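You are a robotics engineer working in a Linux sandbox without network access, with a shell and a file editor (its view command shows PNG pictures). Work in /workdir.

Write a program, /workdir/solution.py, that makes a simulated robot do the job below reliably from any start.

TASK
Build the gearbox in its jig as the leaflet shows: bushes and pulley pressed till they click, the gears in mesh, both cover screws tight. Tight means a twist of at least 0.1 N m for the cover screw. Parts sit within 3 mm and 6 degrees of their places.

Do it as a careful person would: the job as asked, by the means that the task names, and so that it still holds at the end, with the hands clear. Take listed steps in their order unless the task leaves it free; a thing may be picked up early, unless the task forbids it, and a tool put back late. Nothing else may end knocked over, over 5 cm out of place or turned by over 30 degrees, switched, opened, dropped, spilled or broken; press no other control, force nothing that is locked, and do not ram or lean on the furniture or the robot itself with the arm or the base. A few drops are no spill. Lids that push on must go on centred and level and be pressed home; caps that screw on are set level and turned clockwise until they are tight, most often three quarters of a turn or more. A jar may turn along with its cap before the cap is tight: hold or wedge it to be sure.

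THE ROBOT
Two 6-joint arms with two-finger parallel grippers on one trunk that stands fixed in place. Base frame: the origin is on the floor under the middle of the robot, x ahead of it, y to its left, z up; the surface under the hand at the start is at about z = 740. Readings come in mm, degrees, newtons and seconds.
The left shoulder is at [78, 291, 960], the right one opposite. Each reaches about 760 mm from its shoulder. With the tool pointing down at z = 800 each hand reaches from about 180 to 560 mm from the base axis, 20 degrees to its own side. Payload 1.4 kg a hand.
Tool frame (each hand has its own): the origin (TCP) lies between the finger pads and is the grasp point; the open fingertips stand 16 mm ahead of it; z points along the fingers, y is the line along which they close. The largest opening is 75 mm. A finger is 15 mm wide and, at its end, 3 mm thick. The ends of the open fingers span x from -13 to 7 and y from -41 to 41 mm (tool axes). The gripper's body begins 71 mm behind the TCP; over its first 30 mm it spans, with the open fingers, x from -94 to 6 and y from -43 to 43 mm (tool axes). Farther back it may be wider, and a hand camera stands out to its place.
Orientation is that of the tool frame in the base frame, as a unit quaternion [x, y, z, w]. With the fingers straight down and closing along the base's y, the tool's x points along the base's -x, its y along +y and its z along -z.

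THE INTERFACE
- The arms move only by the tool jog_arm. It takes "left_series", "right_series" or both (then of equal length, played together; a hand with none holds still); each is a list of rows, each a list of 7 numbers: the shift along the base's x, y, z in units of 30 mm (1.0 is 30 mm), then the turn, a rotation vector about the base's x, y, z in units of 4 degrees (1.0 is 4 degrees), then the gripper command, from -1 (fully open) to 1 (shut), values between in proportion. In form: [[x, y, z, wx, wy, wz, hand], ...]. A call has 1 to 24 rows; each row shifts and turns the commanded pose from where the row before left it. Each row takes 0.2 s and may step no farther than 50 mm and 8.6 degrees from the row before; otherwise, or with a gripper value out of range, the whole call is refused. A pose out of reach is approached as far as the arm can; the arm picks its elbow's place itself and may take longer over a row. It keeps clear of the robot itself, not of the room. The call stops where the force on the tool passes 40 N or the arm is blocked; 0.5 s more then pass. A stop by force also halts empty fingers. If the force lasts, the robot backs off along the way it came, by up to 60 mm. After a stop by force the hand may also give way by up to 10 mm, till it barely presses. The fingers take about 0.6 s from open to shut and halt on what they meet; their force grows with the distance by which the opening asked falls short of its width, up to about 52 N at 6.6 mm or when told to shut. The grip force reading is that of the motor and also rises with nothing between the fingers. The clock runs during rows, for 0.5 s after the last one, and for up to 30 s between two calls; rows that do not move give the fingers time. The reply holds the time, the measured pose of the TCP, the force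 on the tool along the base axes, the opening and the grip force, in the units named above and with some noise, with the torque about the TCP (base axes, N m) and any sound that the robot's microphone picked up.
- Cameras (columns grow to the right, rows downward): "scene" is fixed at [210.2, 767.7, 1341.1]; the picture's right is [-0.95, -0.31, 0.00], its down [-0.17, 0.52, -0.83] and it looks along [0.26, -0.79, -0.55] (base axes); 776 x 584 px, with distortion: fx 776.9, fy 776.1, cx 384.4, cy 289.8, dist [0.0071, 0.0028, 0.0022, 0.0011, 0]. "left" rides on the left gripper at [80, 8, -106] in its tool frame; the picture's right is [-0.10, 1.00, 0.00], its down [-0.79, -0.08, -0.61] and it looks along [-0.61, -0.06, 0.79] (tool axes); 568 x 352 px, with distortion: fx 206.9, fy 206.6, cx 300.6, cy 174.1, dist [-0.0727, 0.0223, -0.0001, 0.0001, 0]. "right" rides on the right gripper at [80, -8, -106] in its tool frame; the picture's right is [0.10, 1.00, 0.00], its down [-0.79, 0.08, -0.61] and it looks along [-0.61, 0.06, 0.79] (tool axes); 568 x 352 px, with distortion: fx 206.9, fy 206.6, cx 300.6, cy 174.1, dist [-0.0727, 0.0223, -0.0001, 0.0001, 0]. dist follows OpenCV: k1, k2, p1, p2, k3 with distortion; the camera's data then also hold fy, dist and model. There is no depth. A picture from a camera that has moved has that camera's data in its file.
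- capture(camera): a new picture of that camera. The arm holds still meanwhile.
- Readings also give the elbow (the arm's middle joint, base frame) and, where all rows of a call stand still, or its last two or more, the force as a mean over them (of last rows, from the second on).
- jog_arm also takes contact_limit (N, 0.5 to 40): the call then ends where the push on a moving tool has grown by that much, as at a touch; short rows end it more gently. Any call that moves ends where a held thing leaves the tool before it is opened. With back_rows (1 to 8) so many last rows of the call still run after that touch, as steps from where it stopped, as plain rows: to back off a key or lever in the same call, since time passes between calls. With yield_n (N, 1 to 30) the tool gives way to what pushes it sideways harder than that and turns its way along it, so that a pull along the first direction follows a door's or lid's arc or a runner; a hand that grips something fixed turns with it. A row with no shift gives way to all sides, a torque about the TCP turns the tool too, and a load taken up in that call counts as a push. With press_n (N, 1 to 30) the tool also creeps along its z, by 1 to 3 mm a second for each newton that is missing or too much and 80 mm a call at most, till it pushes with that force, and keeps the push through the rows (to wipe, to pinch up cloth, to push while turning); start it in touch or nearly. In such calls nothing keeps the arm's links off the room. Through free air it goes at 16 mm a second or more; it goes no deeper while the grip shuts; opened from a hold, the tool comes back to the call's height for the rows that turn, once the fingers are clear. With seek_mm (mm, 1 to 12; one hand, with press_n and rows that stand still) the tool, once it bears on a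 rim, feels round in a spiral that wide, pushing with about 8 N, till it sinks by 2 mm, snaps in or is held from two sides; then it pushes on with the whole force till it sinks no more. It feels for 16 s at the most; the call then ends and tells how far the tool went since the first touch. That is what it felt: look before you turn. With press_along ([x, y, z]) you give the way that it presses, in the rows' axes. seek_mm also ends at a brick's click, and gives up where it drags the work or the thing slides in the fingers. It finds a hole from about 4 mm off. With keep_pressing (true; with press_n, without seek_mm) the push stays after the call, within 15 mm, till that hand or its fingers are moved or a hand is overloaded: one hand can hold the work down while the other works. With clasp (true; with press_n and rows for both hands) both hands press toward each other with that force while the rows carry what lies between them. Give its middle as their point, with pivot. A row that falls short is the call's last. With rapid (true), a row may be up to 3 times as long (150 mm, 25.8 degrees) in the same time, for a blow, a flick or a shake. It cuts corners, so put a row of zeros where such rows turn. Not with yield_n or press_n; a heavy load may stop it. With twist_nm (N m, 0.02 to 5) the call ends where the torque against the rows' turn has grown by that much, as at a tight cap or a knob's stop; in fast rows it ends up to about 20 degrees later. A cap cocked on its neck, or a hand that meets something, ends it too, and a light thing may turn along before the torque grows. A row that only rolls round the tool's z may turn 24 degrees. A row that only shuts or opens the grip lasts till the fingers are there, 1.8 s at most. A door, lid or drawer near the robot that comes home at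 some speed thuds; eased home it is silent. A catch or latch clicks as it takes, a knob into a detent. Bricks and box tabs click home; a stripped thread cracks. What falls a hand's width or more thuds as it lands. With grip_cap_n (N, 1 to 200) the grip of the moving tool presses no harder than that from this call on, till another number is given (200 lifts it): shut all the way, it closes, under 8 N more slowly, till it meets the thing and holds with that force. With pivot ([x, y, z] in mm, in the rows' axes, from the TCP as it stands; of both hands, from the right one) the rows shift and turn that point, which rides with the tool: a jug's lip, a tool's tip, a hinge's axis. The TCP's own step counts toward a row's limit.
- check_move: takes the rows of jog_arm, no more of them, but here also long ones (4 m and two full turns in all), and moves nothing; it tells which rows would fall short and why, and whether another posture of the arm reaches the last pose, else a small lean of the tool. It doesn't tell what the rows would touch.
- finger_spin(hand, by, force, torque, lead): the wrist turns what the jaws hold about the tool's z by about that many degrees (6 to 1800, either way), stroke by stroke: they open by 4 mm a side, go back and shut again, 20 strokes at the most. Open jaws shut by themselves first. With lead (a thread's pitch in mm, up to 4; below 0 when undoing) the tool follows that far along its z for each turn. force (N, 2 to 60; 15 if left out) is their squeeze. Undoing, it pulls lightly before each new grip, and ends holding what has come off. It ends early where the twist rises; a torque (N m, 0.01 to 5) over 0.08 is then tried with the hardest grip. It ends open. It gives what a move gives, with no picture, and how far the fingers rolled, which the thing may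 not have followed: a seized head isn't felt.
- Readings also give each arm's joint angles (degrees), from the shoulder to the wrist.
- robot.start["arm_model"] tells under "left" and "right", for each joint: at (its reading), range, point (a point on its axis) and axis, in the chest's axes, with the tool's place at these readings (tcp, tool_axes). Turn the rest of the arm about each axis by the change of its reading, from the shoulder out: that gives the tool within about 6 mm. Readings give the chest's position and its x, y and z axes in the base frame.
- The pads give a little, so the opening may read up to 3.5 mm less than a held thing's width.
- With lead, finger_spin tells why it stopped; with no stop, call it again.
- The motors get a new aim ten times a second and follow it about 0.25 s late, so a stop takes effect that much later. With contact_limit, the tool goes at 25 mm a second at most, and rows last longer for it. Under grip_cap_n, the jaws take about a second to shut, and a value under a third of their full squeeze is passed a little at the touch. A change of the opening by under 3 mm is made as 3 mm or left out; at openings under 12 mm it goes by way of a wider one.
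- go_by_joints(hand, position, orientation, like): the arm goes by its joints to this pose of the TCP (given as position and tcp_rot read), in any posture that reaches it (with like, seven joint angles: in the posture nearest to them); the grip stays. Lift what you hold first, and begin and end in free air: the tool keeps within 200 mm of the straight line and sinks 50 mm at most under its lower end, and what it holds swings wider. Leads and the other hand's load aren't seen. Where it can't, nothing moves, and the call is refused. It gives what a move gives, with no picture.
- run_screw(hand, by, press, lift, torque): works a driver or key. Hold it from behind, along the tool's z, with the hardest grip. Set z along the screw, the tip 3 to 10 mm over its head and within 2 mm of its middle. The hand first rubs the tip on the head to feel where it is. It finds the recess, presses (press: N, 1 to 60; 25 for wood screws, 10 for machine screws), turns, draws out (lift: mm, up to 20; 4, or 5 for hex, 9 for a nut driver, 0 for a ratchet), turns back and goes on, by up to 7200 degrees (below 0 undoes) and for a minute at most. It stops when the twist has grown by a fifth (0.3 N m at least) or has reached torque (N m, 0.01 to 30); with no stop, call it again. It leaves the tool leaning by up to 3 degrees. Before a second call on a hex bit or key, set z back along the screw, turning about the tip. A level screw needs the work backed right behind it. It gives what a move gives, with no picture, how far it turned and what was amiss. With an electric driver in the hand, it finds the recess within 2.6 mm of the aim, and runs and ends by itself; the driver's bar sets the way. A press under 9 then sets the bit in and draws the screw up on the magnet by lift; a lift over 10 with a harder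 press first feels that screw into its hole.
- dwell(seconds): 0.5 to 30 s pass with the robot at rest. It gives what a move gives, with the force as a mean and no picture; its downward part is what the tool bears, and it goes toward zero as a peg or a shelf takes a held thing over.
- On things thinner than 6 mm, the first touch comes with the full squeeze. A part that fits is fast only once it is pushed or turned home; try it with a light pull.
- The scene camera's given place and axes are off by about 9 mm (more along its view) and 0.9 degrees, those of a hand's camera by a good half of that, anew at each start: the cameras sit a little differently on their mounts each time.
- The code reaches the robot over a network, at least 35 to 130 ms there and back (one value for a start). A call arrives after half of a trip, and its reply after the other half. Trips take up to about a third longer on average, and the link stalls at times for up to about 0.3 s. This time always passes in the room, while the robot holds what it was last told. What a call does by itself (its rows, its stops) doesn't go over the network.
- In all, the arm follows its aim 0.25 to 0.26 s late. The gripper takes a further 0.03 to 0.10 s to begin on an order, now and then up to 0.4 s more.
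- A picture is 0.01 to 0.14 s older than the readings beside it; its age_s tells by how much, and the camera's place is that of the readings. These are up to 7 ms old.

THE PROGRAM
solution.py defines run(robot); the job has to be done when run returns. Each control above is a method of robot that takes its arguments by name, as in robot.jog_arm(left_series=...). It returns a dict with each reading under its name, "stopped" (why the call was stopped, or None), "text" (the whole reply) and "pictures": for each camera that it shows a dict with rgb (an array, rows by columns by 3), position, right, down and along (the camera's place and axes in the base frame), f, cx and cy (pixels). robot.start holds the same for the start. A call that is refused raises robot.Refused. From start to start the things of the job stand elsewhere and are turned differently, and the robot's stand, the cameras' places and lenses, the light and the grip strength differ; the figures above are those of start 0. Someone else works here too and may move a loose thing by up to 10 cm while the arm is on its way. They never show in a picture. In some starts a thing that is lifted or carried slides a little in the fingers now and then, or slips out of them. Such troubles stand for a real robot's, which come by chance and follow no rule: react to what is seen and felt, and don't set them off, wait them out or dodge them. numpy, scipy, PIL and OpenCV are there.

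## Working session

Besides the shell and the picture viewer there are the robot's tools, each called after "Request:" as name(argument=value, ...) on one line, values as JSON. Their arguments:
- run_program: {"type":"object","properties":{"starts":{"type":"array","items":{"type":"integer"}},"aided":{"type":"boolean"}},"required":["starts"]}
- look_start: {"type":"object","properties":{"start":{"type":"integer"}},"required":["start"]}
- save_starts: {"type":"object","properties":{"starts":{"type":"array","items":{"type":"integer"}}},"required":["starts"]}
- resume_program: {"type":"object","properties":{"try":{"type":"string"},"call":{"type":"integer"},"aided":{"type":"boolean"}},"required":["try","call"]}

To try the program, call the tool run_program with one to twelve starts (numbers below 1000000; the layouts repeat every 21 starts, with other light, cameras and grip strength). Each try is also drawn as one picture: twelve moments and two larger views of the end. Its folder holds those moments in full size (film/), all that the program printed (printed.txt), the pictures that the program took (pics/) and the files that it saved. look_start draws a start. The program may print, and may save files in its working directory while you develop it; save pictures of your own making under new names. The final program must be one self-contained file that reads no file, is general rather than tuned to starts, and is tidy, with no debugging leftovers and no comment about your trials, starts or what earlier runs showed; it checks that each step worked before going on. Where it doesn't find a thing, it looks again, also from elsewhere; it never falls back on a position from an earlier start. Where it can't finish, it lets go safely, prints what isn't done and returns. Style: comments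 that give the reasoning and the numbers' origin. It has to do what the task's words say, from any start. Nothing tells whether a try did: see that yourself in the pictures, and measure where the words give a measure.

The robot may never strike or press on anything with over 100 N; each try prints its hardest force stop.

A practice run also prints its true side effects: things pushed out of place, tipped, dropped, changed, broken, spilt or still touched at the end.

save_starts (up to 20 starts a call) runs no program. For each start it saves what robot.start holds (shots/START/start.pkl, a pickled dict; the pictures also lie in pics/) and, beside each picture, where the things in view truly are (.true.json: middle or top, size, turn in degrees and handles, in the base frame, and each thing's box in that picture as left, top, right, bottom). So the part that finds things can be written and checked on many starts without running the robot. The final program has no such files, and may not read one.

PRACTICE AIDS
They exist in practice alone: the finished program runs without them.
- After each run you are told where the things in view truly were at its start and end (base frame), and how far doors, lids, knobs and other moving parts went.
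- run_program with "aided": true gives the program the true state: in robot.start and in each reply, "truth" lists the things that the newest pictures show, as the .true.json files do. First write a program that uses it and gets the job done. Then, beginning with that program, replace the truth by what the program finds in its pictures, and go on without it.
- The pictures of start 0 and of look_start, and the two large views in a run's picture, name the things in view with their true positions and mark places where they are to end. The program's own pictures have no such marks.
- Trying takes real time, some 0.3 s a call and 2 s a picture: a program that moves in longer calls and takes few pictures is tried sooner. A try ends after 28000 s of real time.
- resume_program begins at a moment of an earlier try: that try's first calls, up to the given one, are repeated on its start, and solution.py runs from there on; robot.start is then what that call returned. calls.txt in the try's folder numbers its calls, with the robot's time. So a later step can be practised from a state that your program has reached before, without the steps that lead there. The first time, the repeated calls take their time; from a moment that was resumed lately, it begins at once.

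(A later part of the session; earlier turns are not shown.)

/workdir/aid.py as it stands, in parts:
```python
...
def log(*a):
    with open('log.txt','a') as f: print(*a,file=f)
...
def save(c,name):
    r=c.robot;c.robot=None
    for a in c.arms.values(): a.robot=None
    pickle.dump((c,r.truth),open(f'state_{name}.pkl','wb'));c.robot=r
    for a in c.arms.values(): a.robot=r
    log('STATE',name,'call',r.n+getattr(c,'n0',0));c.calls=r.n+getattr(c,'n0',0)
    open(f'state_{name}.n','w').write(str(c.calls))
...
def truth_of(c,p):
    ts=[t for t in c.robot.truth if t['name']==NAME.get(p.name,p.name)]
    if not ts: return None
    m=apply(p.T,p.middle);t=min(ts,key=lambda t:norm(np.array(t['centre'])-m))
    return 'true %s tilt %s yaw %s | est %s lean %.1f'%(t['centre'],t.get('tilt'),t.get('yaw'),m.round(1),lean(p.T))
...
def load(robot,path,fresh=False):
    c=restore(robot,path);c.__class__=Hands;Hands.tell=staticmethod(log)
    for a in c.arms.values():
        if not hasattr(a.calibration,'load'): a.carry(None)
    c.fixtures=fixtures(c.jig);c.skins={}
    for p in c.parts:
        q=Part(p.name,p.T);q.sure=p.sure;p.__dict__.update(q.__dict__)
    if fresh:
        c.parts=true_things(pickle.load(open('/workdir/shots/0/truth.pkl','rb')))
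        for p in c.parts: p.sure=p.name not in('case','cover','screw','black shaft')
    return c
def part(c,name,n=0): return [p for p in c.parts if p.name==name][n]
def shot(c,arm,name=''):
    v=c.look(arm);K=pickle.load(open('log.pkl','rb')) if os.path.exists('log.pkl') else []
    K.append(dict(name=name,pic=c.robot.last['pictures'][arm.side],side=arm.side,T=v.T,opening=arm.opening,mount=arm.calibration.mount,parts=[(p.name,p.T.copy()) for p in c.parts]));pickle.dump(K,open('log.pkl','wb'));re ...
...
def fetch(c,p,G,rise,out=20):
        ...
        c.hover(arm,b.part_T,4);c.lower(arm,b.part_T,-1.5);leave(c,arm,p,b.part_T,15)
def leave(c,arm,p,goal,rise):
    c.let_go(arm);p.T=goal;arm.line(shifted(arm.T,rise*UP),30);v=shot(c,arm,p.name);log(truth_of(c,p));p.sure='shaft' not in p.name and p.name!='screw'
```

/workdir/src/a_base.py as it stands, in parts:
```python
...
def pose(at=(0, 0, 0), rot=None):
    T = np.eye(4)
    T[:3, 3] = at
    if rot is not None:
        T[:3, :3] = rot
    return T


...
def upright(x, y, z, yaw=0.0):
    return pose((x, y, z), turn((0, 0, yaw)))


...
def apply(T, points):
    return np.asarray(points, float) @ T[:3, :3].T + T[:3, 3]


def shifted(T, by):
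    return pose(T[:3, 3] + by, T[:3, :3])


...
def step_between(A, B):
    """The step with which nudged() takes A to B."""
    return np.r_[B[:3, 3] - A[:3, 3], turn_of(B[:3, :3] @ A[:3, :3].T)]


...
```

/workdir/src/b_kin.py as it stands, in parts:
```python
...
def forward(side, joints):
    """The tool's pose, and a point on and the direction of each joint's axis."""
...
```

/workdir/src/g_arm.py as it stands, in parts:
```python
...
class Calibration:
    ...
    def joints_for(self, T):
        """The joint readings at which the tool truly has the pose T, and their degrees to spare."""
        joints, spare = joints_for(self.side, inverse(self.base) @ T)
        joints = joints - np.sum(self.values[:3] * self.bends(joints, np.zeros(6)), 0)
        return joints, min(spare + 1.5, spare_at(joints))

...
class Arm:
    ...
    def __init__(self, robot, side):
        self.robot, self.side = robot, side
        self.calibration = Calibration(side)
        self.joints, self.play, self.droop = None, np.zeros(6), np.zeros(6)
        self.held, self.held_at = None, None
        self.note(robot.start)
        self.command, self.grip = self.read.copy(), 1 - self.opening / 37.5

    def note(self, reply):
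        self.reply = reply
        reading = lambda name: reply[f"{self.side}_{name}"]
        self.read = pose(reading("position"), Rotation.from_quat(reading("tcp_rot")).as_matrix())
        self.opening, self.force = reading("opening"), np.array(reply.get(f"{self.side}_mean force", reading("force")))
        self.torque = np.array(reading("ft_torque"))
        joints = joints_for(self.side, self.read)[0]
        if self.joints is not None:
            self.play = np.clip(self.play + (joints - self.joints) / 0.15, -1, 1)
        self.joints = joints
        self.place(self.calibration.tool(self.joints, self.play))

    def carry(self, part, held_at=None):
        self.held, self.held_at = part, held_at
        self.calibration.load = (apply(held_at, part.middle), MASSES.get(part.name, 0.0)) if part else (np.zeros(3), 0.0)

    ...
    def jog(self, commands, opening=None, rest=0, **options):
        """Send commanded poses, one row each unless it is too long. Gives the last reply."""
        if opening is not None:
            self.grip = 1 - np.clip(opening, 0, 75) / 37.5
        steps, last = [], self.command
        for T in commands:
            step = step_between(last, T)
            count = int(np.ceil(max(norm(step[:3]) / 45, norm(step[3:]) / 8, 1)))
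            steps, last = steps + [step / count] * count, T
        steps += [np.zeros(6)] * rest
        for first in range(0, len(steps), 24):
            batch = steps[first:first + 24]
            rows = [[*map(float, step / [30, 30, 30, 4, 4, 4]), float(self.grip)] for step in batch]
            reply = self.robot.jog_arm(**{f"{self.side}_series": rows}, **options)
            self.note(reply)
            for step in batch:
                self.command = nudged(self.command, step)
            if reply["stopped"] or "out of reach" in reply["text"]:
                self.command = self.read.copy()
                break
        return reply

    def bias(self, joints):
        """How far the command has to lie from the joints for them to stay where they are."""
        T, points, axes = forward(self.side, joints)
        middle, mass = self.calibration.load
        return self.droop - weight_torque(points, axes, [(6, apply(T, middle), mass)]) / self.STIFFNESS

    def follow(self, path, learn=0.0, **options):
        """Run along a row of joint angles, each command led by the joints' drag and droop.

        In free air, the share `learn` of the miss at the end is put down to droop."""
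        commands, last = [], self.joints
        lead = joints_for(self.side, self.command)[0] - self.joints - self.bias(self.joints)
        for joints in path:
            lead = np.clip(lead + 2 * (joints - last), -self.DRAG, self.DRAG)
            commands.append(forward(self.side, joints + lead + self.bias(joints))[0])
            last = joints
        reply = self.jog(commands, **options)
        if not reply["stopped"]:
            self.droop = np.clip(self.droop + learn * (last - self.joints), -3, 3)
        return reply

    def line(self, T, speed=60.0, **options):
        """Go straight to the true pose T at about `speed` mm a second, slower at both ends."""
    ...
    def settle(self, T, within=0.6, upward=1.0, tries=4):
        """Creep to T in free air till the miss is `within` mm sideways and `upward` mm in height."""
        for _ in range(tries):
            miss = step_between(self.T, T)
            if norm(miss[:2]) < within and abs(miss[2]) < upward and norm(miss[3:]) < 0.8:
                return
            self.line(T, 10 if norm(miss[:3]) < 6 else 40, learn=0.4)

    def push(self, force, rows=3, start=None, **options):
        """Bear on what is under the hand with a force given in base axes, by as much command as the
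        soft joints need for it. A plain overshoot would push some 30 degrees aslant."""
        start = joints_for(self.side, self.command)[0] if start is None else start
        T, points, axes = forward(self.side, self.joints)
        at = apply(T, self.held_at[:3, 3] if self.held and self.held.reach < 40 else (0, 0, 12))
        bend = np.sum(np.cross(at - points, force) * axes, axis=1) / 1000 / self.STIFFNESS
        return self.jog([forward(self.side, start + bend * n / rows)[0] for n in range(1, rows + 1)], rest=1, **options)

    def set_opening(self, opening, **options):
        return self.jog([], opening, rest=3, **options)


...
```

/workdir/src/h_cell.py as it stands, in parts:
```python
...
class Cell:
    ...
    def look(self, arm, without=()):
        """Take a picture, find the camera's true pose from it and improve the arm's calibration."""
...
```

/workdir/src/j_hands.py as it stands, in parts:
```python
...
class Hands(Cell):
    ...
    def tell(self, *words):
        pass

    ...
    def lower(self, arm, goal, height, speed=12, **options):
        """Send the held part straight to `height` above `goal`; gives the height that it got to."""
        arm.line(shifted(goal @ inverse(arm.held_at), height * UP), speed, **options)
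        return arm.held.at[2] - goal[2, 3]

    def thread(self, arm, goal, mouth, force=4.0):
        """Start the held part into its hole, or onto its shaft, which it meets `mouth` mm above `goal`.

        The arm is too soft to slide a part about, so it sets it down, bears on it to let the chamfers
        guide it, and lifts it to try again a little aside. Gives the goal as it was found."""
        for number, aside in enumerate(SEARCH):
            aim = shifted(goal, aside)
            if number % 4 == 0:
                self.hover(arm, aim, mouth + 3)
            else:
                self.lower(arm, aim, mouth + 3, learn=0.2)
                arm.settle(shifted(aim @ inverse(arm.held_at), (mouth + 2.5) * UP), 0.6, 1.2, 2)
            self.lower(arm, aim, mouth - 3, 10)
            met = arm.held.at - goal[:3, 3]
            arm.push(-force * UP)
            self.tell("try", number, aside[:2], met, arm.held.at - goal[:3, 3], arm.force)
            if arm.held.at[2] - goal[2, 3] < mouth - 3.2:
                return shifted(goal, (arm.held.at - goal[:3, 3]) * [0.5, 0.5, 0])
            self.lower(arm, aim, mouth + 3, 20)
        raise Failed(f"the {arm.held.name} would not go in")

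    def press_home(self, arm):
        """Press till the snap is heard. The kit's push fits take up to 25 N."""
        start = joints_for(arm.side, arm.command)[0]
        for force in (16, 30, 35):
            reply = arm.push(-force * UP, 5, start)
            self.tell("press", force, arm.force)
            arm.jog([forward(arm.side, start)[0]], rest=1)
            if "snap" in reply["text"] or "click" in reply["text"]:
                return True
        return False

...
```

View /workdir/start0/pics/000_scene.png

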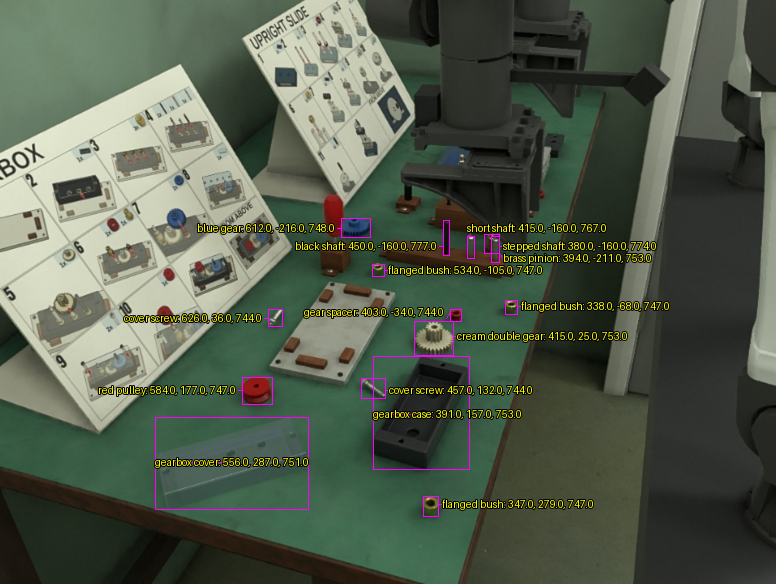

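```bash
cd /workdir && cat devlib.py views.py pl1.py pl2.py fake.py; ls runs; ls runs/019_start0; cat runs/019_start0/log.txt | cut -c1-260 | head -120
```

```text
import sys,pickle,time; sys.path.insert(0,'/workdir/src')
from b_kin import *
from f_world import *
KIND={'gearbox case':'case','gearbox cover':'cover','flanged bush':'bush','cream double gear':'cream gear','brass pinion':'pinion','gear spacer':'spacer','cover screw':'screw','red pulley':'pulley'}
def true_things(truth):
    out=[]
    for t in truth:
        k=KIND.get(t['name'],t['name'])
        if k not in SHAPES: continue
        th=Part(k,None); c=np.array(t['centre'],float)
        if k=='screw':
            th.T=lying(*(c-16.7*circle(np.radians(t['yaw']+180)))[:2],t['yaw']+180)
        else: th.T=upright(c[0],c[1],t['foot_top_z'][0],t['yaw'])
        if not any(o.name==k and norm(o.at-th.at)<3 for o in out): out.append(th)
    return out
def layout(s):
    import json
    T=[]
    for c in('scene','left','right'): T+=json.load(open(f'/workdir/shots/{s%21}/pics/000_{c}.true.json'))['things']
    parts=true_things(T); st=[p for p in parts if p.name=='stepped shaft'][0]
    return st.at[:2]+[160,200],parts
from fing import *
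def all_views(starts=(0,1,19,5)):
    out=[]
    for s in starts:
        logg=pickle.load(open(f'/workdir/runs/007_start{s}/log.pkl','rb'));cal=pickle.load(open(f'/workdir/cal_{s}.pkl','rb'))
        parts=true_things(logg[0]['truth'])
        for i,T,C,n in cal:
            if n>200: out.append(dict(s=s,i=i,pic=logg[i]['pic'],side=logg[i]['side'],T=T,C=C,parts=parts,jig=logg[0]['jig'],opening=logg[i]['opening']))
    return out
def mk(d):
    v=View(d['pic'],d['side']);v.T=d['T'].copy();return v
def closest(name,n,minel=15):
    R=[]
    for d in all_views():
        for p in d['parts']:
            if p.name!=name: continue
            l=apply(inverse(d['T']),apply(p.T,np.array([p.low,p.high,p.middle])))
            if (l[:,2]>0).all() and (np.abs(l[:,0]/l[:,2])<1.35).all() and (l[:,1]/l[:,2]>-.85).all() and l[2,1]/l[2,2]<(-.1 if abs(l[2,0]/l[2,2])<.8 else .3): R.append((norm(l[2]),d,p))
    return [(d,p) for r,d,p in sorted(R,key=lambda r:r[0])[:n]]
if __name__=='__main__':
    ims=[]
    for name,w in(('case',220),('cover',220),('screw',75)):
        for d,p in closest(name,4):
            v=mk(d);s=480/w;im,off=zoom(v,v.project(apply(p.T,p.middle))[0],w,w*.72,s);ims.append(im);print(name,d['s'],d['i'],norm(v.eye-p.at).round())
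    mont(ims,'v/a.png',4)
from fake import *
from i_plan import *
from pl2 import desc
SEQ=[('case',0,10,20,20),('bush',31.5,12,20,25),('bush',0,12,20,25),('bush',-31.5,12,20,25),('stepped shaft',31.5,12,25,30),('short shaft',0,12,25,30),('black shaft',-31.5,12,25,30),
('cream gear',0,26,20,40),('pinion',31.5,26,20,52),('spacer',-31.5,34,20,50),('blue gear',-31.5,35,20,50),('cover',0,36,20,30),('screw',65,46,20,20),('screw',-65,46,20,20),('pulley',31.5,60,20,20)]
def pit(T):
    yaw=heading(np.cross(T[:3,1],UP));return round(np.degrees(np.arctan2(T[:3,2]@circle(np.radians(yaw)),-T[2,2])))
for s in map(int,sys.argv[1:]):
    c=setup(Fake(s));done=[];out=[];t=time.process_time()
    for name,y,z,r0,r1 in SEQ:
        ps=[p for p in c.parts if p.name==name and p not in done]
        if not ps: out.append(name+' MISSING');continue
        p=ps[0];G=upright(c.jig[0],c.jig[1]+y,740+z,90);o=name[:3];t1=time.process_time()
        for k in range(3):
            a,b,fin=Planner(c,p).first_leg(G,r1,r0)
            o+=' NONE@%d,%d'%tuple(p.at[:2]) if a is None else ' %s%d:%.0f'%(a.arm.side[0].upper(),pit(a.T),a.cost+b.cost+a.grip.cost)
            if fin: break
            p.T=b.part_T
        t1=time.process_time()-t1
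        out.append(o+('(%ds)'%t1 if t1>8 else ''))
        p.T=G;done.append(p)
    print(s,c.jig,'|'.join(out),'%.0fs'%(time.process_time()-t),flush=True)
import sys;sys.path.insert(0,'/workdir/src')
from i_plan import *
def desc(st):
    T=st.T;yaw=heading(np.cross(T[:3,1],UP));p=np.degrees(np.arctan2(T[:3,2]@circle(np.radians(yaw)),-T[2,2]))
    return '%s y%d p%d at%s room%.1f least%.1f'%(st.arm.side[0],yaw,round(p),T[:3,3].round(),st.room,st.least)
if __name__=='__main__':
  from fake import *
  for s in (2,7,14,20,9):
    c=setup(Fake(s));p=[p for p in c.parts if p.name=='cover'][0];c.parts=[p,Part('case',upright(*c.jig,750,90))];G=upright(*c.jig,776,90)
    cost,a,b=carry_plan(c,p,likenesses('cover',p.T),likenesses('cover',G),(20,30))
    print(s,c.jig,p.at,heading(p.T[:,0]).round(),cost,desc(a),desc(b))
"""kinematics-only stand-in for the robot, to catch bugs before a run"""
from aid import *
from kin0 import load
class Fake:
    class Refused(Exception): pass
    def __init__(s,n):
        import json
        s.start=load(n);T=[]
        for c in('scene','left','right'): T+=json.load(open(f'/workdir/shots/{n}/pics/000_{c}.true.json'))['things']
        s.start['truth']=T;s.r=dict(s.start);s.r['stopped']=None;s.r['text']=''
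    def jog_arm(s,**k):
        for side in SIDES:
            for row in k.get(side+'_series',[]):
                T=nudged(pose(s.r[side+'_position'],Rotation.from_quat(s.r[side+'_tcp_rot']).as_matrix()),np.array(row[:6])*[30,30,30,4,4,4])
                s.r[side+'_position']=T[:3,3];s.r[side+'_tcp_rot']=Rotation.from_matrix(T[:3,:3]).as_quat();s.r[side+'_opening']=37.5*(1-row[6])
        return dict(s.r)
    def capture(s,camera):
        p=dict(s.start['pictures'][camera]);p['rgb']=p['rgb']*0+80;return dict(pictures={camera:p})
if __name__=='__main__':
    import importlib,os;m=importlib.import_module(sys.argv[1]);os.makedirs('/tmp/f',exist_ok=True);f=Fake(int(sys.argv[2]));os.chdir('/tmp/f');open('log.txt','w');m.run(f)
003_start5
004_start0
005_start0
006_start0
007_start0
007_start1
007_start19
007_start5
008_start0
009_start0
009_start1
010_start0
011_start0
012_start0
013_start0
014_start0
015_start0
016_start0
017_start0
018_start0
019_start0
calls.txt
film
film.png
log.pkl
log.txt
pics
printed.txt
solution.py
state_bushes.n
state_bushes.pkl
state_pinion.n
state_pinion.pkl
state_shafts.n
state_shafts.pkl
===== bush l y-7 p20 at[344. 279. 764.] room12.3 least0.4 l y-30 p20 at[538.  73. 776.] room6.3 least0.3 True
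locate 338 [ 0.17  0.23 -0.08  0.01  0.02  0.1 ] 0.7761194029850746 [ 0.98  0.35  0.   -0.   -0.    0.  ]
locate 333 [-0.21  0.19  0.05 -0.04  0.02  0.05] 0.8201438848920863 [-0.06 -0.05 -0.   -0.   -0.    0.  ]
at grasp [ 0.22  0.42 -0.09 -0.05  0.02  0.19]
opening 13.6 14.1 337 [-0.12 -0.05 -0.06 -0.02  0.01 -0.02] [-0.39  0.53  0.06 -0.03  0.01 -0.14]
lifted [-2.28  0.28 -0.56  0.08  0.37  0.  ] [ 0.11 -0.27 -0.11  0.21 -0.25 -0.05]
in hand bush 0.92 [-0.19  0.01  0.18  0.   -0.07 -0.  ] cam 363 [-0.2   0.02 -0.08 -0.05 -0.03  0.  ]
true [350.0, 278.0, 767.0] tilt 0 yaw 52.0 | est [350.3 278.4 767.5] lean 0.5
in hand bush 0.77 [-0.04  0.1   0.07 -0.01 -0.05  0.01] cam 772 [ 0.47  0.34  0.83 -0.1  -0.09  0.  ]
in hand bush 0.82 [ 0.08  0.04  0.06 -0.02 -0.04  0.01] cam 789 [ 0.12 -0.11  0.61  0.   -0.08 -0.07]
hover [ 0.76 -1.45  1.71 -0.12 -0.05 -0.01]
try 0 [0. 0.] [ 1.71 -0.29  5.94] [ 1.37 -0.66  4.07] [-0.6 -0.1  4.7]
try 1 [0. 0.] [ 3.05 -0.81  5.81] [ 1.57 -1.62  3.82] [0.4 0.2 5.6]
try 2 [1.2 0. ] [0.56 0.49 4.12] [-1.4   0.83 -0.15] [ 1.9 -0.4  4.4]
0.5511368948818927
press 16 [ 3.  -1.3 16.5]
  !! jog_arm 38 ['heard: snap'] None
press 30 [ 2.8 -1.5 27.1]
True
true [540.0, 72.0, 759.0] tilt 0 yaw 32.0 | est [540.   71.5 759. ] lean 0.0
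===== bush l y-53 p25 at[336. -65. 764.] room12.4 least0.2 l y-30 p25 at[537.  42. 776.] room6.4 least0.3 True
locate 411 [ 0.64 -0.03  0.22 -0.12 -0.02  0.01] 0.7647058823529411 [ 0.23 -0.32  0.   -0.   -0.    0.  ]
locate 367 [ 0.27  0.34 -0.19  0.04 -0.01 -0.07] 0.7943262411347518 [ 0.25  0.01 -0.   -0.   -0.    0.  ]
at grasp [ 0.38 -0.04  0.79  0.12  0.02 -0.03]
opening 13.9 14.1 337 [ 0.21  0.49 -0.16 -0.    0.01 -0.04] [-0.98 -0.14 -0.87 -0.07  0.11  0.  ]
lifted [ 0.34 -0.24  1.04 -0.25 -0.19 -0.04] [ 0.   -0.31 -0.07  0.17 -0.03  0.  ]
in hand bush 0.93 [-0.22  0.11  0.22 -0.03 -0.04  0.02] cam 384 [ 0.24  0.18  0.14 -0.03 -0.04 -0.07]
true [339.0, -68.0, 766.0] tilt 0 yaw -143.0 | est [338.6 -68.  766.1] lean 0.2
in hand bush 0.76 [-0.03 -0.09  0.1   0.03  0.01 -0.01] cam 774 [ 0.25 -0.34  0.21 -0.02 -0.06 -0.13]
in hand bush 0.95 [-0.1  -0.13  0.15  0.02  0.02 -0.01] cam 806 [ 0.29 -0.06  0.63 -0.09 -0.12 -0.06]
hover [ 0.69 -0.55 -0.13 -0.12 -0.15  0.04]
try 0 [0. 0.] [-0.7  -0.01  3.21] [-1.26 -0.17 -0.06] [ 1.1 -0.7  3.2]
0.9245512477024249
press 16 [ 2.7 -1.3 16.1]
  !! jog_arm 68 ['stopped in row 6 (left hand): the arm was blocked (hand on something outside); the commanded pose is now the measured one'] stopped in row 6 (left hand): the arm was blocked (hand on something outside); the commanded pose is now the measured 
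press 30 [-2.3  3.   3. ]
  !! jog_arm 70 ['stopped in row 8 (left hand): the arm was blocked (hand on something outside); the commanded pose is now the measured one'] stopped in row 8 (left hand): the arm was blocked (hand on something outside); the commanded pose is now the measured 
press 35 [-5.1  4.2  0.6]
False
true [540.0, 40.0, 760.0] tilt 0 yaw -120.0 | est [540.  40. 759.] lean 0.0
===== bush r y1 p35 at[ 529. -105.  763.] room12.6 least0.2 r y29 p35 at[536.   6. 775.] room6.3 least0.3 True
MOVED [-55.  28.   0.]
===== bush r y21 p30 at[475. -79. 764.] room9.9 least0.2 r y29 p30 at[536.   6. 776.] room6.5 least0.4 True
locate 630 [ 0.14  0.33  0.37 -0.05 -0.06  0.03] 0.8923076923076924 [ 0.51 -0.09 -0.    0.    0.    0.  ]
locate 594 [-0.04  0.48 -0.09 -0.05  0.07 -0.05] 0.9022556390977443 [-0.05 -0.05 -0.    0.    0.   -0.  ]
at grasp [-0.08  0.01 -0.01 -0.01 -0.09  0.05]
opening 13.9 14.1 603 [-0.17  0.25  0.35  0.05  0.04  0.02] [-0.4  -0.44 -0.71  0.01 -0.13 -0.06]
lifted [ 0.86  0.54  1.58 -0.01 -0.23 -0.09] [ 0.1  -0.3   0.55 -0.58 -0.1  -0.05]
in hand bush 0.7 [-0.16  0.26 -0.09 -0.05  0.    0.03] cam 596 [-0.22  0.55  0.42  0.03  0.09  0.04]
true [478.0, -76.0, 766.0] tilt 1 yaw -107.0 | est [478.1 -76.4 765.8] lean 0.4
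in hand bush 0.84 [-0.    0.4  -0.12 -0.06  0.04  0.04] cam 608 [-0.19  0.06  0.83  0.01 -0.07 -0.06]
in hand bush 0.89 [ 0.06  0.39 -0.02 -0.06  0.04  0.04] cam 631 [ 0.19 -0.23  0.07 -0.01 -0.01 -0.02]
hover [-0.48 -0.08 -0.52  0.08  0.06  0.  ]
try 0 [0. 0.] [0.18 0.57 4.4 ] [-1.   -0.49  0.75] [3.  1.8 3.2]
1.2413634805383253
  !! jog_arm 96 ['heard: snap'] None
press 16 [ 1.   1.4 17.1]
  !! jog_arm 97 ['heard: pop'] None
True
true [540.0, 9.0, 760.0] tilt 0 yaw -98.0 | est [540.    8.5 759. ] lean 0.0
STATE bushes call 149
===== stepped shaft l y-60 p30 at[ 378. -156.  792.] room15.1 least0.3 l y-30 p30 at[536.  74. 800.] room16.6 least0.2 True
at grasp [ 4.39 -6.83 16.71 -0.58 -0.37  0.09]
opening 7.1 8.0 278 [ 0.5   0.2   0.02  0.01 -0.02  0.02] [-16.26   0.05 -10.08  -0.11  -0.89  -0.03]
lifted [ 1.25 -0.41 14.39  1.06  0.64 -0.06] [ 0.68  0.33 -3.    3.   -0.37 -0.58]
in hand stepped shaft 0.42 [-0.03 -0.1  -0.05  0.03 -0.   -0.01] cam 286 [ 0.78  0.01  0.14 -0.02 -0.02 -0.04]
true [379.0, -159.0, 785.0] tilt 1 yaw -101.0 | est [ 379.4 -159.7  785.2] lean 1.3
in hand stepped shaft 0.49 [-0.17  0.11 -0.03  0.   -0.06 -0.02] cam 735 [ 0.17 -0.36  1.2  -0.02 -0.13  0.04]
in hand stepped shaft 0.27 [-0.11 -0.17 -0.19 -0.02 -0.03  0.04] cam 711 [ 0.56  0.8   0.68  0.   -0.09  0.05]
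hover [ 7.2  -7.02 11.92 -0.36 -0.42 -0.13]
try 0 [0. 0.] [-7.05  6.72  4.76] [-7.65  6.52  3.26] [-2.   1.7 10.9]
3.620504590918131 [-2.1  2.2 11.4]
true [532.0, 80.0, 788.0] tilt 0 yaw -70.0 | est [540.   71.5 782. ] lean 0.0
===== short shaft l y-50 p35 at[ 412. -156.  790.] room12.5 least0.3 l y-30 p35 at[536.  43. 798.] room7.8 least0.2 True
at grasp [10.26 -3.29 -6.33 -0.37 -1.24  0.67]
opening 0.0 8.0 399 [-0.61 -0.79  2.66 -0.2  -0.15  0.06] [ 0.87  0.88 11.38 -0.45 -0.02  0.4 ]
lifted [ 0.39 -2.98 24.99  0.12  0.2  -0.01] [ 1.27  2.29 -3.    3.    0.39 -0.91]
in hand short shaft 0.6 [-0.03 -0.08  0.02  0.02 -0.01 -0.  ] cam 386 [-0.34 -0.9   0.34 -0.12  0.   -0.16]
true [416.0, -161.0, 767.0] tilt 6 yaw -86.0 | est [ 413.6 -158.8  767.6] lean 0.7
in hand short shaft 0.13 [ 0.03 -0.14 -0.02  0.04  0.01 -0.02] cam 772 [ 0.2   0.14  0.52 -0.09 -0.06 -0.05]
in hand short shaft 0.03 [-0. -0.  0.  0.  0. -0.] cam 752 [ 0.13  0.95 -0.83  0.01  0.03  0.04]
hover [ 5.93 -6.23 14.42 -0.31 -0.31 -0.21]
try 0 [0. 0.] [-5.37  5.51 -4.57] [-19.75  12.52 -20.21] [-0.1  0.4  1.5]
-20.294703877313395 [ 1.5 -0.5 -0.6]
true [415.0, -160.0, 767.0] tilt 0 yaw -88.0 | est [540.  40. 775.] lean 0.0
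===== black shaft r y20 p35 at[ 445. -162.  794.] room21.6 least0.2 r y29 p35 at[536.   6. 802.] room14.1 least0.3 True
at grasp [ 0.69  0.13 -0.38  0.03 -0.09  0.04]
opening 6.8 8.0 538 [ 0.31  0.08 -0.26 -0.01  0.01 -0.06] [ 0.52  0.2   0.33 -0.07  0.14 -0.03]
lifted [-0.36 -0.33  1.26 -0.16  0.18 -0.06] [ 0.05 -0.27  0.35 -0.4  -0.05 -0.1 ]
in hand black shaft 0.73 [ 0.57  0.48  0.5  -0.11 -0.02  0.08] cam 502 [ 0.08 -0.01 -0.09 -0.05 -0.02 -0.06]
true [451.0, -160.0, 801.0] tilt 0 yaw -90.0 | est [ 450.3 -159.7  799.9] lean 0.3
in hand black shaft 0.82 [ 0.16  0.48  0.04 -0.09  0.01  0.07] cam 518 [-0.59  1.22  0.06  0.06  0.02 -0.02]
in hand black shaft 0.66 [ 0.24  0.39  0.26 -0.05 -0.07  0.04] cam 546 [-0.14  0.35  0.22 -0.01 -0.02 -0.06]
hover [ 0.45  0.95  0.81  0.13 -0.16 -0.01]
try 0 [0. 0.] [-0.42 -0.04 12.85] [-2.64 -1.79  1.31] [-2.1 -1.9  1.2]
-0.8062738100743445 [-2.4 -1.5  1.7]
true [540.0, 8.0, 785.0] tilt 0 yaw -79.0 | est [540.    8.5 785. ] lean 0.0
STATE shafts call 234
===== cream gear l y-36 p25 at[412.  27. 768.] room17.1 least0.2 l y-10 p25 at[537.  41. 794.] room5.9 least0.4 True
locate 515 [ 0.81  1.17  0.46  0.05 -0.1   0.16] 0.45714285714285713 [-0.4  -2.93  0.   -0.   -0.   -0.  ]
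locate 523 [ 0.87  1.47  1.17  0.09 -0.19  0.14] 0.6101083032490975 [ 1.13 -1.23  0.   -0.    0.   -0.  ]
at grasp [  3.77 -12.3   -8.22  -2.48  -0.61  -0.59]
opening 0.0 20.5 305 [ 0.93  0.49  1.46 -0.09 -0.17  0.03] [-2.07  2.14 12.17 -0.37 -0.97 -0.45]
lifted [-1.33  9.99 16.74  2.38  0.73  0.78] [-0.66  1.91 -3.   -0.09 -2.27  0.79]
in hand cream gear 0.12 [-0.11 -0.06  0.01  0.03  0.03 -0.01] cam 437 [ 0.69  0.84  0.46  0.02 -0.1   0.  ]
true [420.0, 13.0, 753.0] tilt 0 yaw 175.0 | est [416.9   8.8 757.3] lean 2.6
in hand cream gear 0.11 [ 0.01 -0.07  0.02  0.02 -0.01 -0.  ] cam 723 [ 0.25 -0.16  0.33 -0.03 -0.   -0.01]
in hand cream gear 0.02 [-0.03  0.04  0.03 -0.01 -0.01  0.  ] cam 730 [ 0.24 -0.33  0.3  -0.04  0.   -0.06]
hover [14.06 -6.86 27.18 -1.08 -1.88  0.08]
try 0 [0. 0.] [-15.55   7.62  -0.78] [-26.89  13.46 -13.16] [ 0.7 -0.9  0.7]
-15.042060816001822 [-4.4  3.7  6.1]
true [420.0, 13.0, 753.0] tilt 0 yaw 175.0 | est [515.2  52.8 765.6] lean 1.4
true [420.0, 13.0, 753.0] tilt 0 yaw 175.0 | est [540.  40. 779.] lean 0.0
===== pinion l y-62 p45 at[ 391. -205.  767.] room12.8 least0.2 l y-19 p45 at[534.  74. 793.] room5.9 least0.2 True
MOVED [-3. -4.  0.]
===== pinion l y-73 p40 at[ 389. -209.  768.] room10.9 least0.4 l y-19 p40 at[534.  74. 794.] room5.9 least0.2 True
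locate 183 [ 0.02  0.62 -0.01  0.02  0.03  0.05] 0.24 [-1.91 -1.33  0.   -0.    0.   -0.  ]
locate 179 [ 0.38  0.63  0.51 -0.03  0.    0.06] 0.20168067226890757 [-0.11 -0.33  0.   -0.    0.   -0.  ]
at grasp [ 1.77 -0.61  8.57  0.74  0.34  0.06]
  !! jog_arm 230 ['stopped in row 3 (left hand): the held thing left the tool; the commanded pose is now the measured one'] stopped in row 3 (left hand): the held thing left the tool; the commanded pose is now the measured one
```

```bash
cd /workdir && sed -n 45,140p runs/019_start0/calls.txt | cut -c1-220; cat shots/0/pics/*scene.true.json | head -c 2500
```

```text
45 78.1 s jog_arm
46 78.2 s capture
47 80.2 s jog_arm
48 82.6 s jog_arm
49 82.6 s capture
50 86.6 s jog_arm
51 86.6 s capture
52 88.5 s jog_arm
53 88.5 s capture
54 90.3 s jog_arm
55 90.4 s capture
56 92.0 s jog_arm
57 92.7 s jog_arm
58 94.9 s jog_arm
59 94.9 s capture
60 97.0 s jog_arm
61 97.0 s capture
62 100.6 s jog_arm
63 100.7 s capture
64 102.7 s jog_arm
65 102.7 s capture
66 104.0 s jog_arm
67 104.7 s jog_arm
68 105.5 s jog_arm
69 106.2 s jog_arm
70 107.4 s jog_arm
71 108.8 s jog_arm
72 110.3 s jog_arm
73 111.1 s jog_arm
74 112.0 s jog_arm
75 113.0 s jog_arm
76 114.1 s jog_arm
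77 115.5 s jog_arm
78 117.0 s jog_arm
79 118.0 s jog_arm
80 119.0 s jog_arm
81 119.9 s jog_arm
82 121.7 s jog_arm
83 123.0 s jog_arm
84 124.0 s jog_arm
85 125.7 s jog_arm
86 127.1 s jog_arm
87 128.8 s jog_arm
88 130.4 s jog_arm
89 132.1 s jog_arm
90 134.1 s jog_arm
91 134.1 s capture
92 137.6 s jog_arm
93 137.6 s capture
94 139.4 s jog_arm
95 139.5 s capture
96 141.3 s jog_arm
97 141.3 s capture
98 142.8 s jog_arm
99 143.5 s jog_arm
100 145.7 s jog_arm
101 145.7 s capture
102 147.7 s jog_arm
103 147.8 s capture
104 150.9 s jog_arm
105 151.0 s capture
106 153.0 s jog_arm
107 153.0 s capture
108 154.3 s jog_arm
109 155.0 s jog_arm
110 155.9 s jog_arm
111 156.8 s jog_arm
112 158.2 s jog_arm
113 159.6 s jog_arm
114 160.3 s jog_arm
115 162.1 s jog_arm
116 163.4 s jog_arm
117 165.6 s jog_arm
118 166.6 s jog_arm
119 168.7 s jog_arm
120 169.6 s jog_arm
121 171.0 s jog_arm
122 173.0 s jog_arm
123 173.0 s capture
124 177.8 s jog_arm
125 182.0 s jog_arm
126 182.1 s capture
127 184.5 s jog_arm
128 184.5 s capture
129 186.3 s jog_arm
130 186.4 s capture
131 188.2 s jog_arm
132 188.3 s capture
133 189.7 s jog_arm
134 191.9 s jog_arm
135 191.9 s capture
136 194.0 s jog_arm
137 194.0 s capture
138 196.5 s jog_arm
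139 196.7 s capture
140 198.7 s jog_arm
{"time_s": 0.0, "things": [{"name": "gearbox case", "centre": [391.0, 157.0, 753.0], "size": [144.0, 59.0, 26.0], "yaw": -94.0, "tilt": 0, "foot_top_z": [740.0, 766.0], "box": [373, 356, 469, 469]}, {"name": "stepped shaft", "centre": [380.0, -160.0, 774.0], "size": [8.0, 8.0, 60.0], "yaw": -90.0, "tilt": 0, "foot_top_z": [744.0, 804.0], "box": [491, 236, 499, 262]}, {"name": "short shaft", "centre": [415.0, -160.0, 767.0], "size": [8.0, 8.0, 46.0], "yaw": -90.0, "tilt": 0, "foot_top_z": [744.0, 790.0], "box": [467, 236, 474, 258]}, {"name": "black shaft", "centre": [450.0, -160.0, 777.0], "size": [8.0, 8.0, 66.0], "yaw": -90.0, "tilt": 0, "foot_top_z": [744.0, 810.0], "box": [443, 220, 449, 255]}, {"name": "brass pinion", "centre": [394.0, -211.0, 753.0], "size": [21.0, 21.0, 26.0], "yaw": 7.0, "tilt": 0, "foot_top_z": [740.0, 766.0], "box": [484, 234, 499, 253]}, {"name": "cream double gear", "centre": [415.0, 25.0, 753.0], "size": [48.0, 48.0, 26.0], "yaw": 174.0, "tilt": 0, "foot_top_z": [740.0, 766.0], "box": [414, 321, 453, 355]}, {"name": "gear spacer", "centre": [403.0, -34.0, 744.0], "size": [14.0, 13.0, 9.0], "yaw": 98.0, "tilt": 0, "foot_top_z": [740.0, 749.0], "box": [450, 309, 461, 321]}, {"name": "blue gear", "centre": [612.0, -216.0, 748.0], "size": [48.0, 48.0, 17.0], "yaw": -130.0, "tilt": 0, "foot_top_z": [740.0, 757.0], "box": [341, 218, 370, 237]}, {"name": "gearbox cover", "centre": [556.0, 287.0, 751.0], "size": [144.0, 59.0, 23.0], "yaw": 40.0, "tilt": 0, "foot_top_z": [740.0, 763.0], "box": [155, 417, 308, 509]}, {"name": "flanged bush", "centre": [338.0, -68.0, 747.0], "size": [15.0, 14.0, 14.0], "yaw": -143.0, "tilt": 0, "foot_top_z": [740.0, 754.0], "box": [505, 300, 517, 314]}, {"name": "flanged bush", "centre":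 [347.0, 279.0, 747.0], "size": [15.0, 14.0, 14.0], "yaw": 52.0, "tilt": 0, "foot_top_z": [740.0, 754.0], "box": [423, 496, 438, 516]}, {"name": "flanged bush", "centre": [534.0, -105.0, 747.0], "size": [15.0, 14.0, 14.0], "yaw": -109.0, "tilt": 0, "foot_top_z": [740.0, 754.0], "box": [372, 264, 384, 276]}, {"name": "cover screw", "centre": [457.0, 132.0, 744.0], "size": [11.0, 11.0, 33.0], "yaw": 156.0, "tilt": 84, "foot_top_z": [737.0, 751.0], "box": [361, 378, 385, 398]}, {"name": "cover screw", "centre": [626.0, 36.0, 744.0], "size": [11.0, 11.0, 33.0], "yaw": -154.0, "tilt": 84, "foot_top_z": [736.0, 752.0], "box": [268, 309, 282, 326]}, {"name": "red pulley", "centre": [584.0, 177.0, 747.0], "size": [32.0, 32.0, 14.
```

```bash
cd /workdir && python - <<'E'
import re
p='src/g_arm.py';s=open(p).read()
s=s.replace('''        self.held, self.held_at = None, None
        self.note(robot.start)''','''        self.held, self.held_at = None, None
        self.heard, self.adrift = [], False
        self.note(robot.start)''')
s=s.replace('''        self.torque = np.array(reading("ft_torque"))
''','''        self.torque = np.array(reading("ft_torque"))
        self.heard += [line[6:].strip() for line in reply.get("text", "").splitlines() if line.startswith("heard:")]
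''')
s=s.replace('''                self.command = self.read.copy()
                break''','''                self.command, self.adrift = self.read.copy(), True
                break''')
s=s.replace('''        In free air, the share `learn` of the miss at the end is put down to droop."""''','''        In free air, the share `learn` of the miss at the end is put down to droop. After a stop,
        though, the robot has changed its command, and the whole miss tells by how much."""''')
s=s.replace('''        if not reply["stopped"]:
            self.droop = np.clip(self.droop + learn * (last - self.joints), -3, 3)
        return reply''','''        if learn and not reply["stopped"]:
            if self.adrift or np.abs(last - self.joints).max() > 2.5:
                self.drifted = step_between(self.command, forward(self.side, self.joints + lead + self.bias(self.joints))[0])
                self.command, self.adrift = forward(self.side, self.joints + lead + self.bias(self.joints))[0], False
            else:
                self.droop = np.clip(self.droop + learn * (last - self.joints), -1.5, 1.5)
        return reply''')
s=s[:s.index('    def push(self')]+'''    def push(self, force, at=(0, 0, 12), rows=3, and_back=False, **options):
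        """Bear with the tool's point `at` on what is under it, with a force given in base axes, by as much
        command as the soft joints need for it. A plain overshoot would push some 30 degrees aslant."""
        start = joints_for(self.side, self.command)[0]
        T, points, axes = forward(self.side, self.joints)
        bend = np.sum(np.cross(apply(T, at) - points, force) * axes, axis=1) / 1000 / self.STIFFNESS
        shares = np.linspace(0, 1, rows + 1)
        shares = np.r_[shares[1:], 1, shares[-2::-1] if and_back else []]
        return self.jog([forward(self.side, start + bend * share)[0] for share in shares], **options)

'''+s[s.index('    def set_opening'):]
open(p,'w').write(s)

p='src/j_hands.py';s=open(p).read()
s=s.replace("arm.push(-force * UP)\n","arm.push(-force * UP, arm.held_at[:3, 3])\n")
s=s[:s.index('    def press_home')]+'''    def press_home(self, arm, top, opening=0.0):
        """Press on the point `top` with the fingertips till the snap is heard. The kit's push fits take up to 25 N."""
        R = arm.T[:3, :3]
        corner = min(((4, 0, 13), (-3.8, 0, 13)), key=lambda corner: R[2] @ corner)
        on_top = pose(top + 3 * UP - R @ corner, R)
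        arm.line(shifted(on_top, 6 * UP), 30, learn=0.3)
        arm.set_opening(opening)
        self.look(arm)
        arm.settle(shifted(on_top, 4 * UP), 0.8, 1.5)
        arm.line(shifted(on_top, -3 * UP), 12)
        self.tell("on top", step_between(on_top, arm.T), arm.force)
        for force in (22, 30, 36):
            if "snap" not in arm.heard:
                arm.push(-force * UP, corner, 5, and_back=True)
                self.tell("press", force, step_between(on_top, arm.T), arm.force, arm.heard)
        arm.line(shifted(on_top, 12 * UP), 30, learn=0.3)
        return "snap" in arm.heard

    def let_go(self, arm, slack=3.0):
        arm.carry(None)
        arm.jog([], arm.opening + 2 * slack + 2, rest=5)
'''
open(p,'w').write(s)
p='aid.py';s=open(p).read()
s=s.replace("        if not hasattr(a.calibration,'load'): a.carry(None)\n","        if not hasattr(a.calibration,'load'): a.carry(None)\n        if not hasattr(a,'heard'): a.heard=[];a.adrift=False\n")
s=s.replace("def leave(c,arm,p,goal,rise):\n    c.let_go(arm);","def leave(c,arm,p,goal,rise):\n    if arm.held: c.let_go(arm)\n    ")
s=s.replace("    p.T=goal;arm.line(shifted(arm.T,rise*UP),30);","    p.T=goal;arm.line(shifted(arm.T,rise*UP),30,learn=.3);log('drift',getattr(arm,'drifted',None),arm.droop);")
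open(p,'w').write(s)
E
cat > ex9.py <<'E'
from aid import *
def run(robot):
    c=load(robot,'/workdir/runs/016_start0/state_case.pkl')
    case=part(c,'case');case.T=upright(*c.jig,750,90)
    for n,y in((1,31.5),(0,0),(2,-31.5)):
        p=part(c,'bush',n);arm,G=fetch(c,p,upright(c.jig[0],c.jig[1]+y,752),25);arm.heard=[]
        g=c.thread(arm,G,6);log(c.lower(arm,g,0));c.let_go(arm);p.T=G;arm.line(shifted(arm.T,10*UP),30,learn=.3)
        log(c.press_home(arm,G[:3,3]+15*UP));leave(c,arm,p,G,10)
    save(c,'bushes')
    for name,y in(('stepped shaft',31.5),('short shaft',0),('black shaft',-31.5)):
        p=part(c,name);arm,G=fetch(c,p,upright(c.jig[0],c.jig[1]+y,752),30,25)
        g=c.thread(arm,G,14);log(c.lower(arm,g,-3),arm.force);leave(c,arm,p,G,30)
    save(c,'shafts')
    for name,y,z,mouth in(('cream gear',0,766,32),('pinion',31.5,766,46)):
        p=part(c,name);arm,G=fetch(c,p,upright(c.jig[0],c.jig[1]+y,z),mouth+8)
        g=c.thread(arm,G,mouth);log(c.lower(arm,g,-3),arm.force);shot(c,arm,'down');log(truth_of(c,p))
        c.goal=G;c.arm=arm.side
        if name=='pinion': save(c,'pinion')
        leave(c,arm,p,G,45)
E
tail -8 aid.py; cat solution.py
```

```text
        if norm(d)>4: log('MOVED',d);p.T=shifted(p.T,d);p.sightings=[];continue
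        c.take(p,a);log(truth_of(c,p))
        c.travel(arm,shifted(b.part_T@inverse(arm.held_at),b.rise*UP));c.check_hold(arm,c.look(arm))
        if fin: return arm,b.part_T
        c.hover(arm,b.part_T,4);c.lower(arm,b.part_T,-1.5);leave(c,arm,p,b.part_T,15)
def leave(c,arm,p,goal,rise):
    if arm.held: c.let_go(arm)
    p.T=goal;arm.line(shifted(arm.T,rise*UP),30,learn=.3);log('drift',getattr(arm,'drifted',None),arm.droop);v=shot(c,arm,p.name);log(truth_of(c,p));p.sure='shaft' not in p.name and p.name!='screw'
import sys; sys.path.insert(0,'/workdir')
from ex9 import run
```

Request:
resume_program(try="016_start0", call=49, aided=true)

```text
start 0: the program ran to its end; ended at 406 s after 250 calls; force stops 0; side effects: none; picture: runs/020_start0/film.png
truly, at the start (base frame, mm): gearbox case middle [391.0, 157.0, 753.0], turned -94.0 degrees; stepped shaft middle [380.0, -160.0, 774.0], turned -90.0 degrees; short shaft middle [415.0, -160.0, 767.0], turned -90.0 degrees; black shaft middle [450.0, -160.0, 777.0], turned -90.0 degrees; brass pinion middle [394.0, -211.0, 753.0], turned 7.0 degrees; cream double gear middle [415.0, 25.0, 753.0], turned 174.0 degrees; gear spacer middle [403.0, -34.0, 744.0], turned 98.0 degrees; blue gear middle [612.0, -216.0, 748.0], turned -130.0 degrees; gearbox cover middle [556.0, 287.0, 751.0], turned 40.0 degrees; flanged bush middle [338.0, -68.0, 747.0], turned -143.0 degrees; flanged bush middle [347.0, 279.0, 747.0], turned 52.0 degrees; flanged bush middle [534.0, -105.0, 747.0], turned -109.0 degrees; cover screw middle [457.0, 132.0, 744.0], turned 156.0 degrees; cover screw middle [626.0, 36.0, 744.0], turned -154.0 degrees; red pulley middle [584.0, 177.0, 747.0], turned 82.0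 degrees; long socket screw middle [384.0, -272.0, 806.0], turned -90.0 degrees
truly, at the end (base frame, mm): gearbox case middle [540.0, 40.0, 763.0], turned -90.0 degrees; stepped shaft middle [540.0, 72.0, 782.0], turned -58.0 degrees; short shaft middle [540.0, 40.0, 775.0], turned -68.0 degrees; black shaft middle [540.0, 8.0, 785.0], turned -79.0 degrees; brass pinion middle [540.0, 72.0, 779.0], turned 50.0 degrees; cream double gear middle [540.0, 40.0, 779.0], turned -158.0 degrees; gear spacer middle [403.0, -34.0, 744.0], turned 98.0 degrees; blue gear middle [612.0, -216.0, 748.0], turned -130.0 degrees; gearbox cover middle [556.0, 287.0, 751.0], turned 40.0 degrees; flanged bush middle [540.0, 72.0, 759.0], turned 28.0 degrees; flanged bush middle [540.0, 8.0, 759.0], turned -94.0 degrees; cover screw middle [457.0, 133.0, 744.0], turned 89.0 degrees; cover screw middle [626.0, 36.0, 744.0], turned -154.0 degrees; red pulley middle [584.0, 177.0, 747.0], turned 82.0 degrees; red cross screwdriver middle [599.0, -110.0, 797.0], turned -90.0 degrees; long socket screw middle [384.0, -272.0, 806.0], turned -90.0 degrees
```

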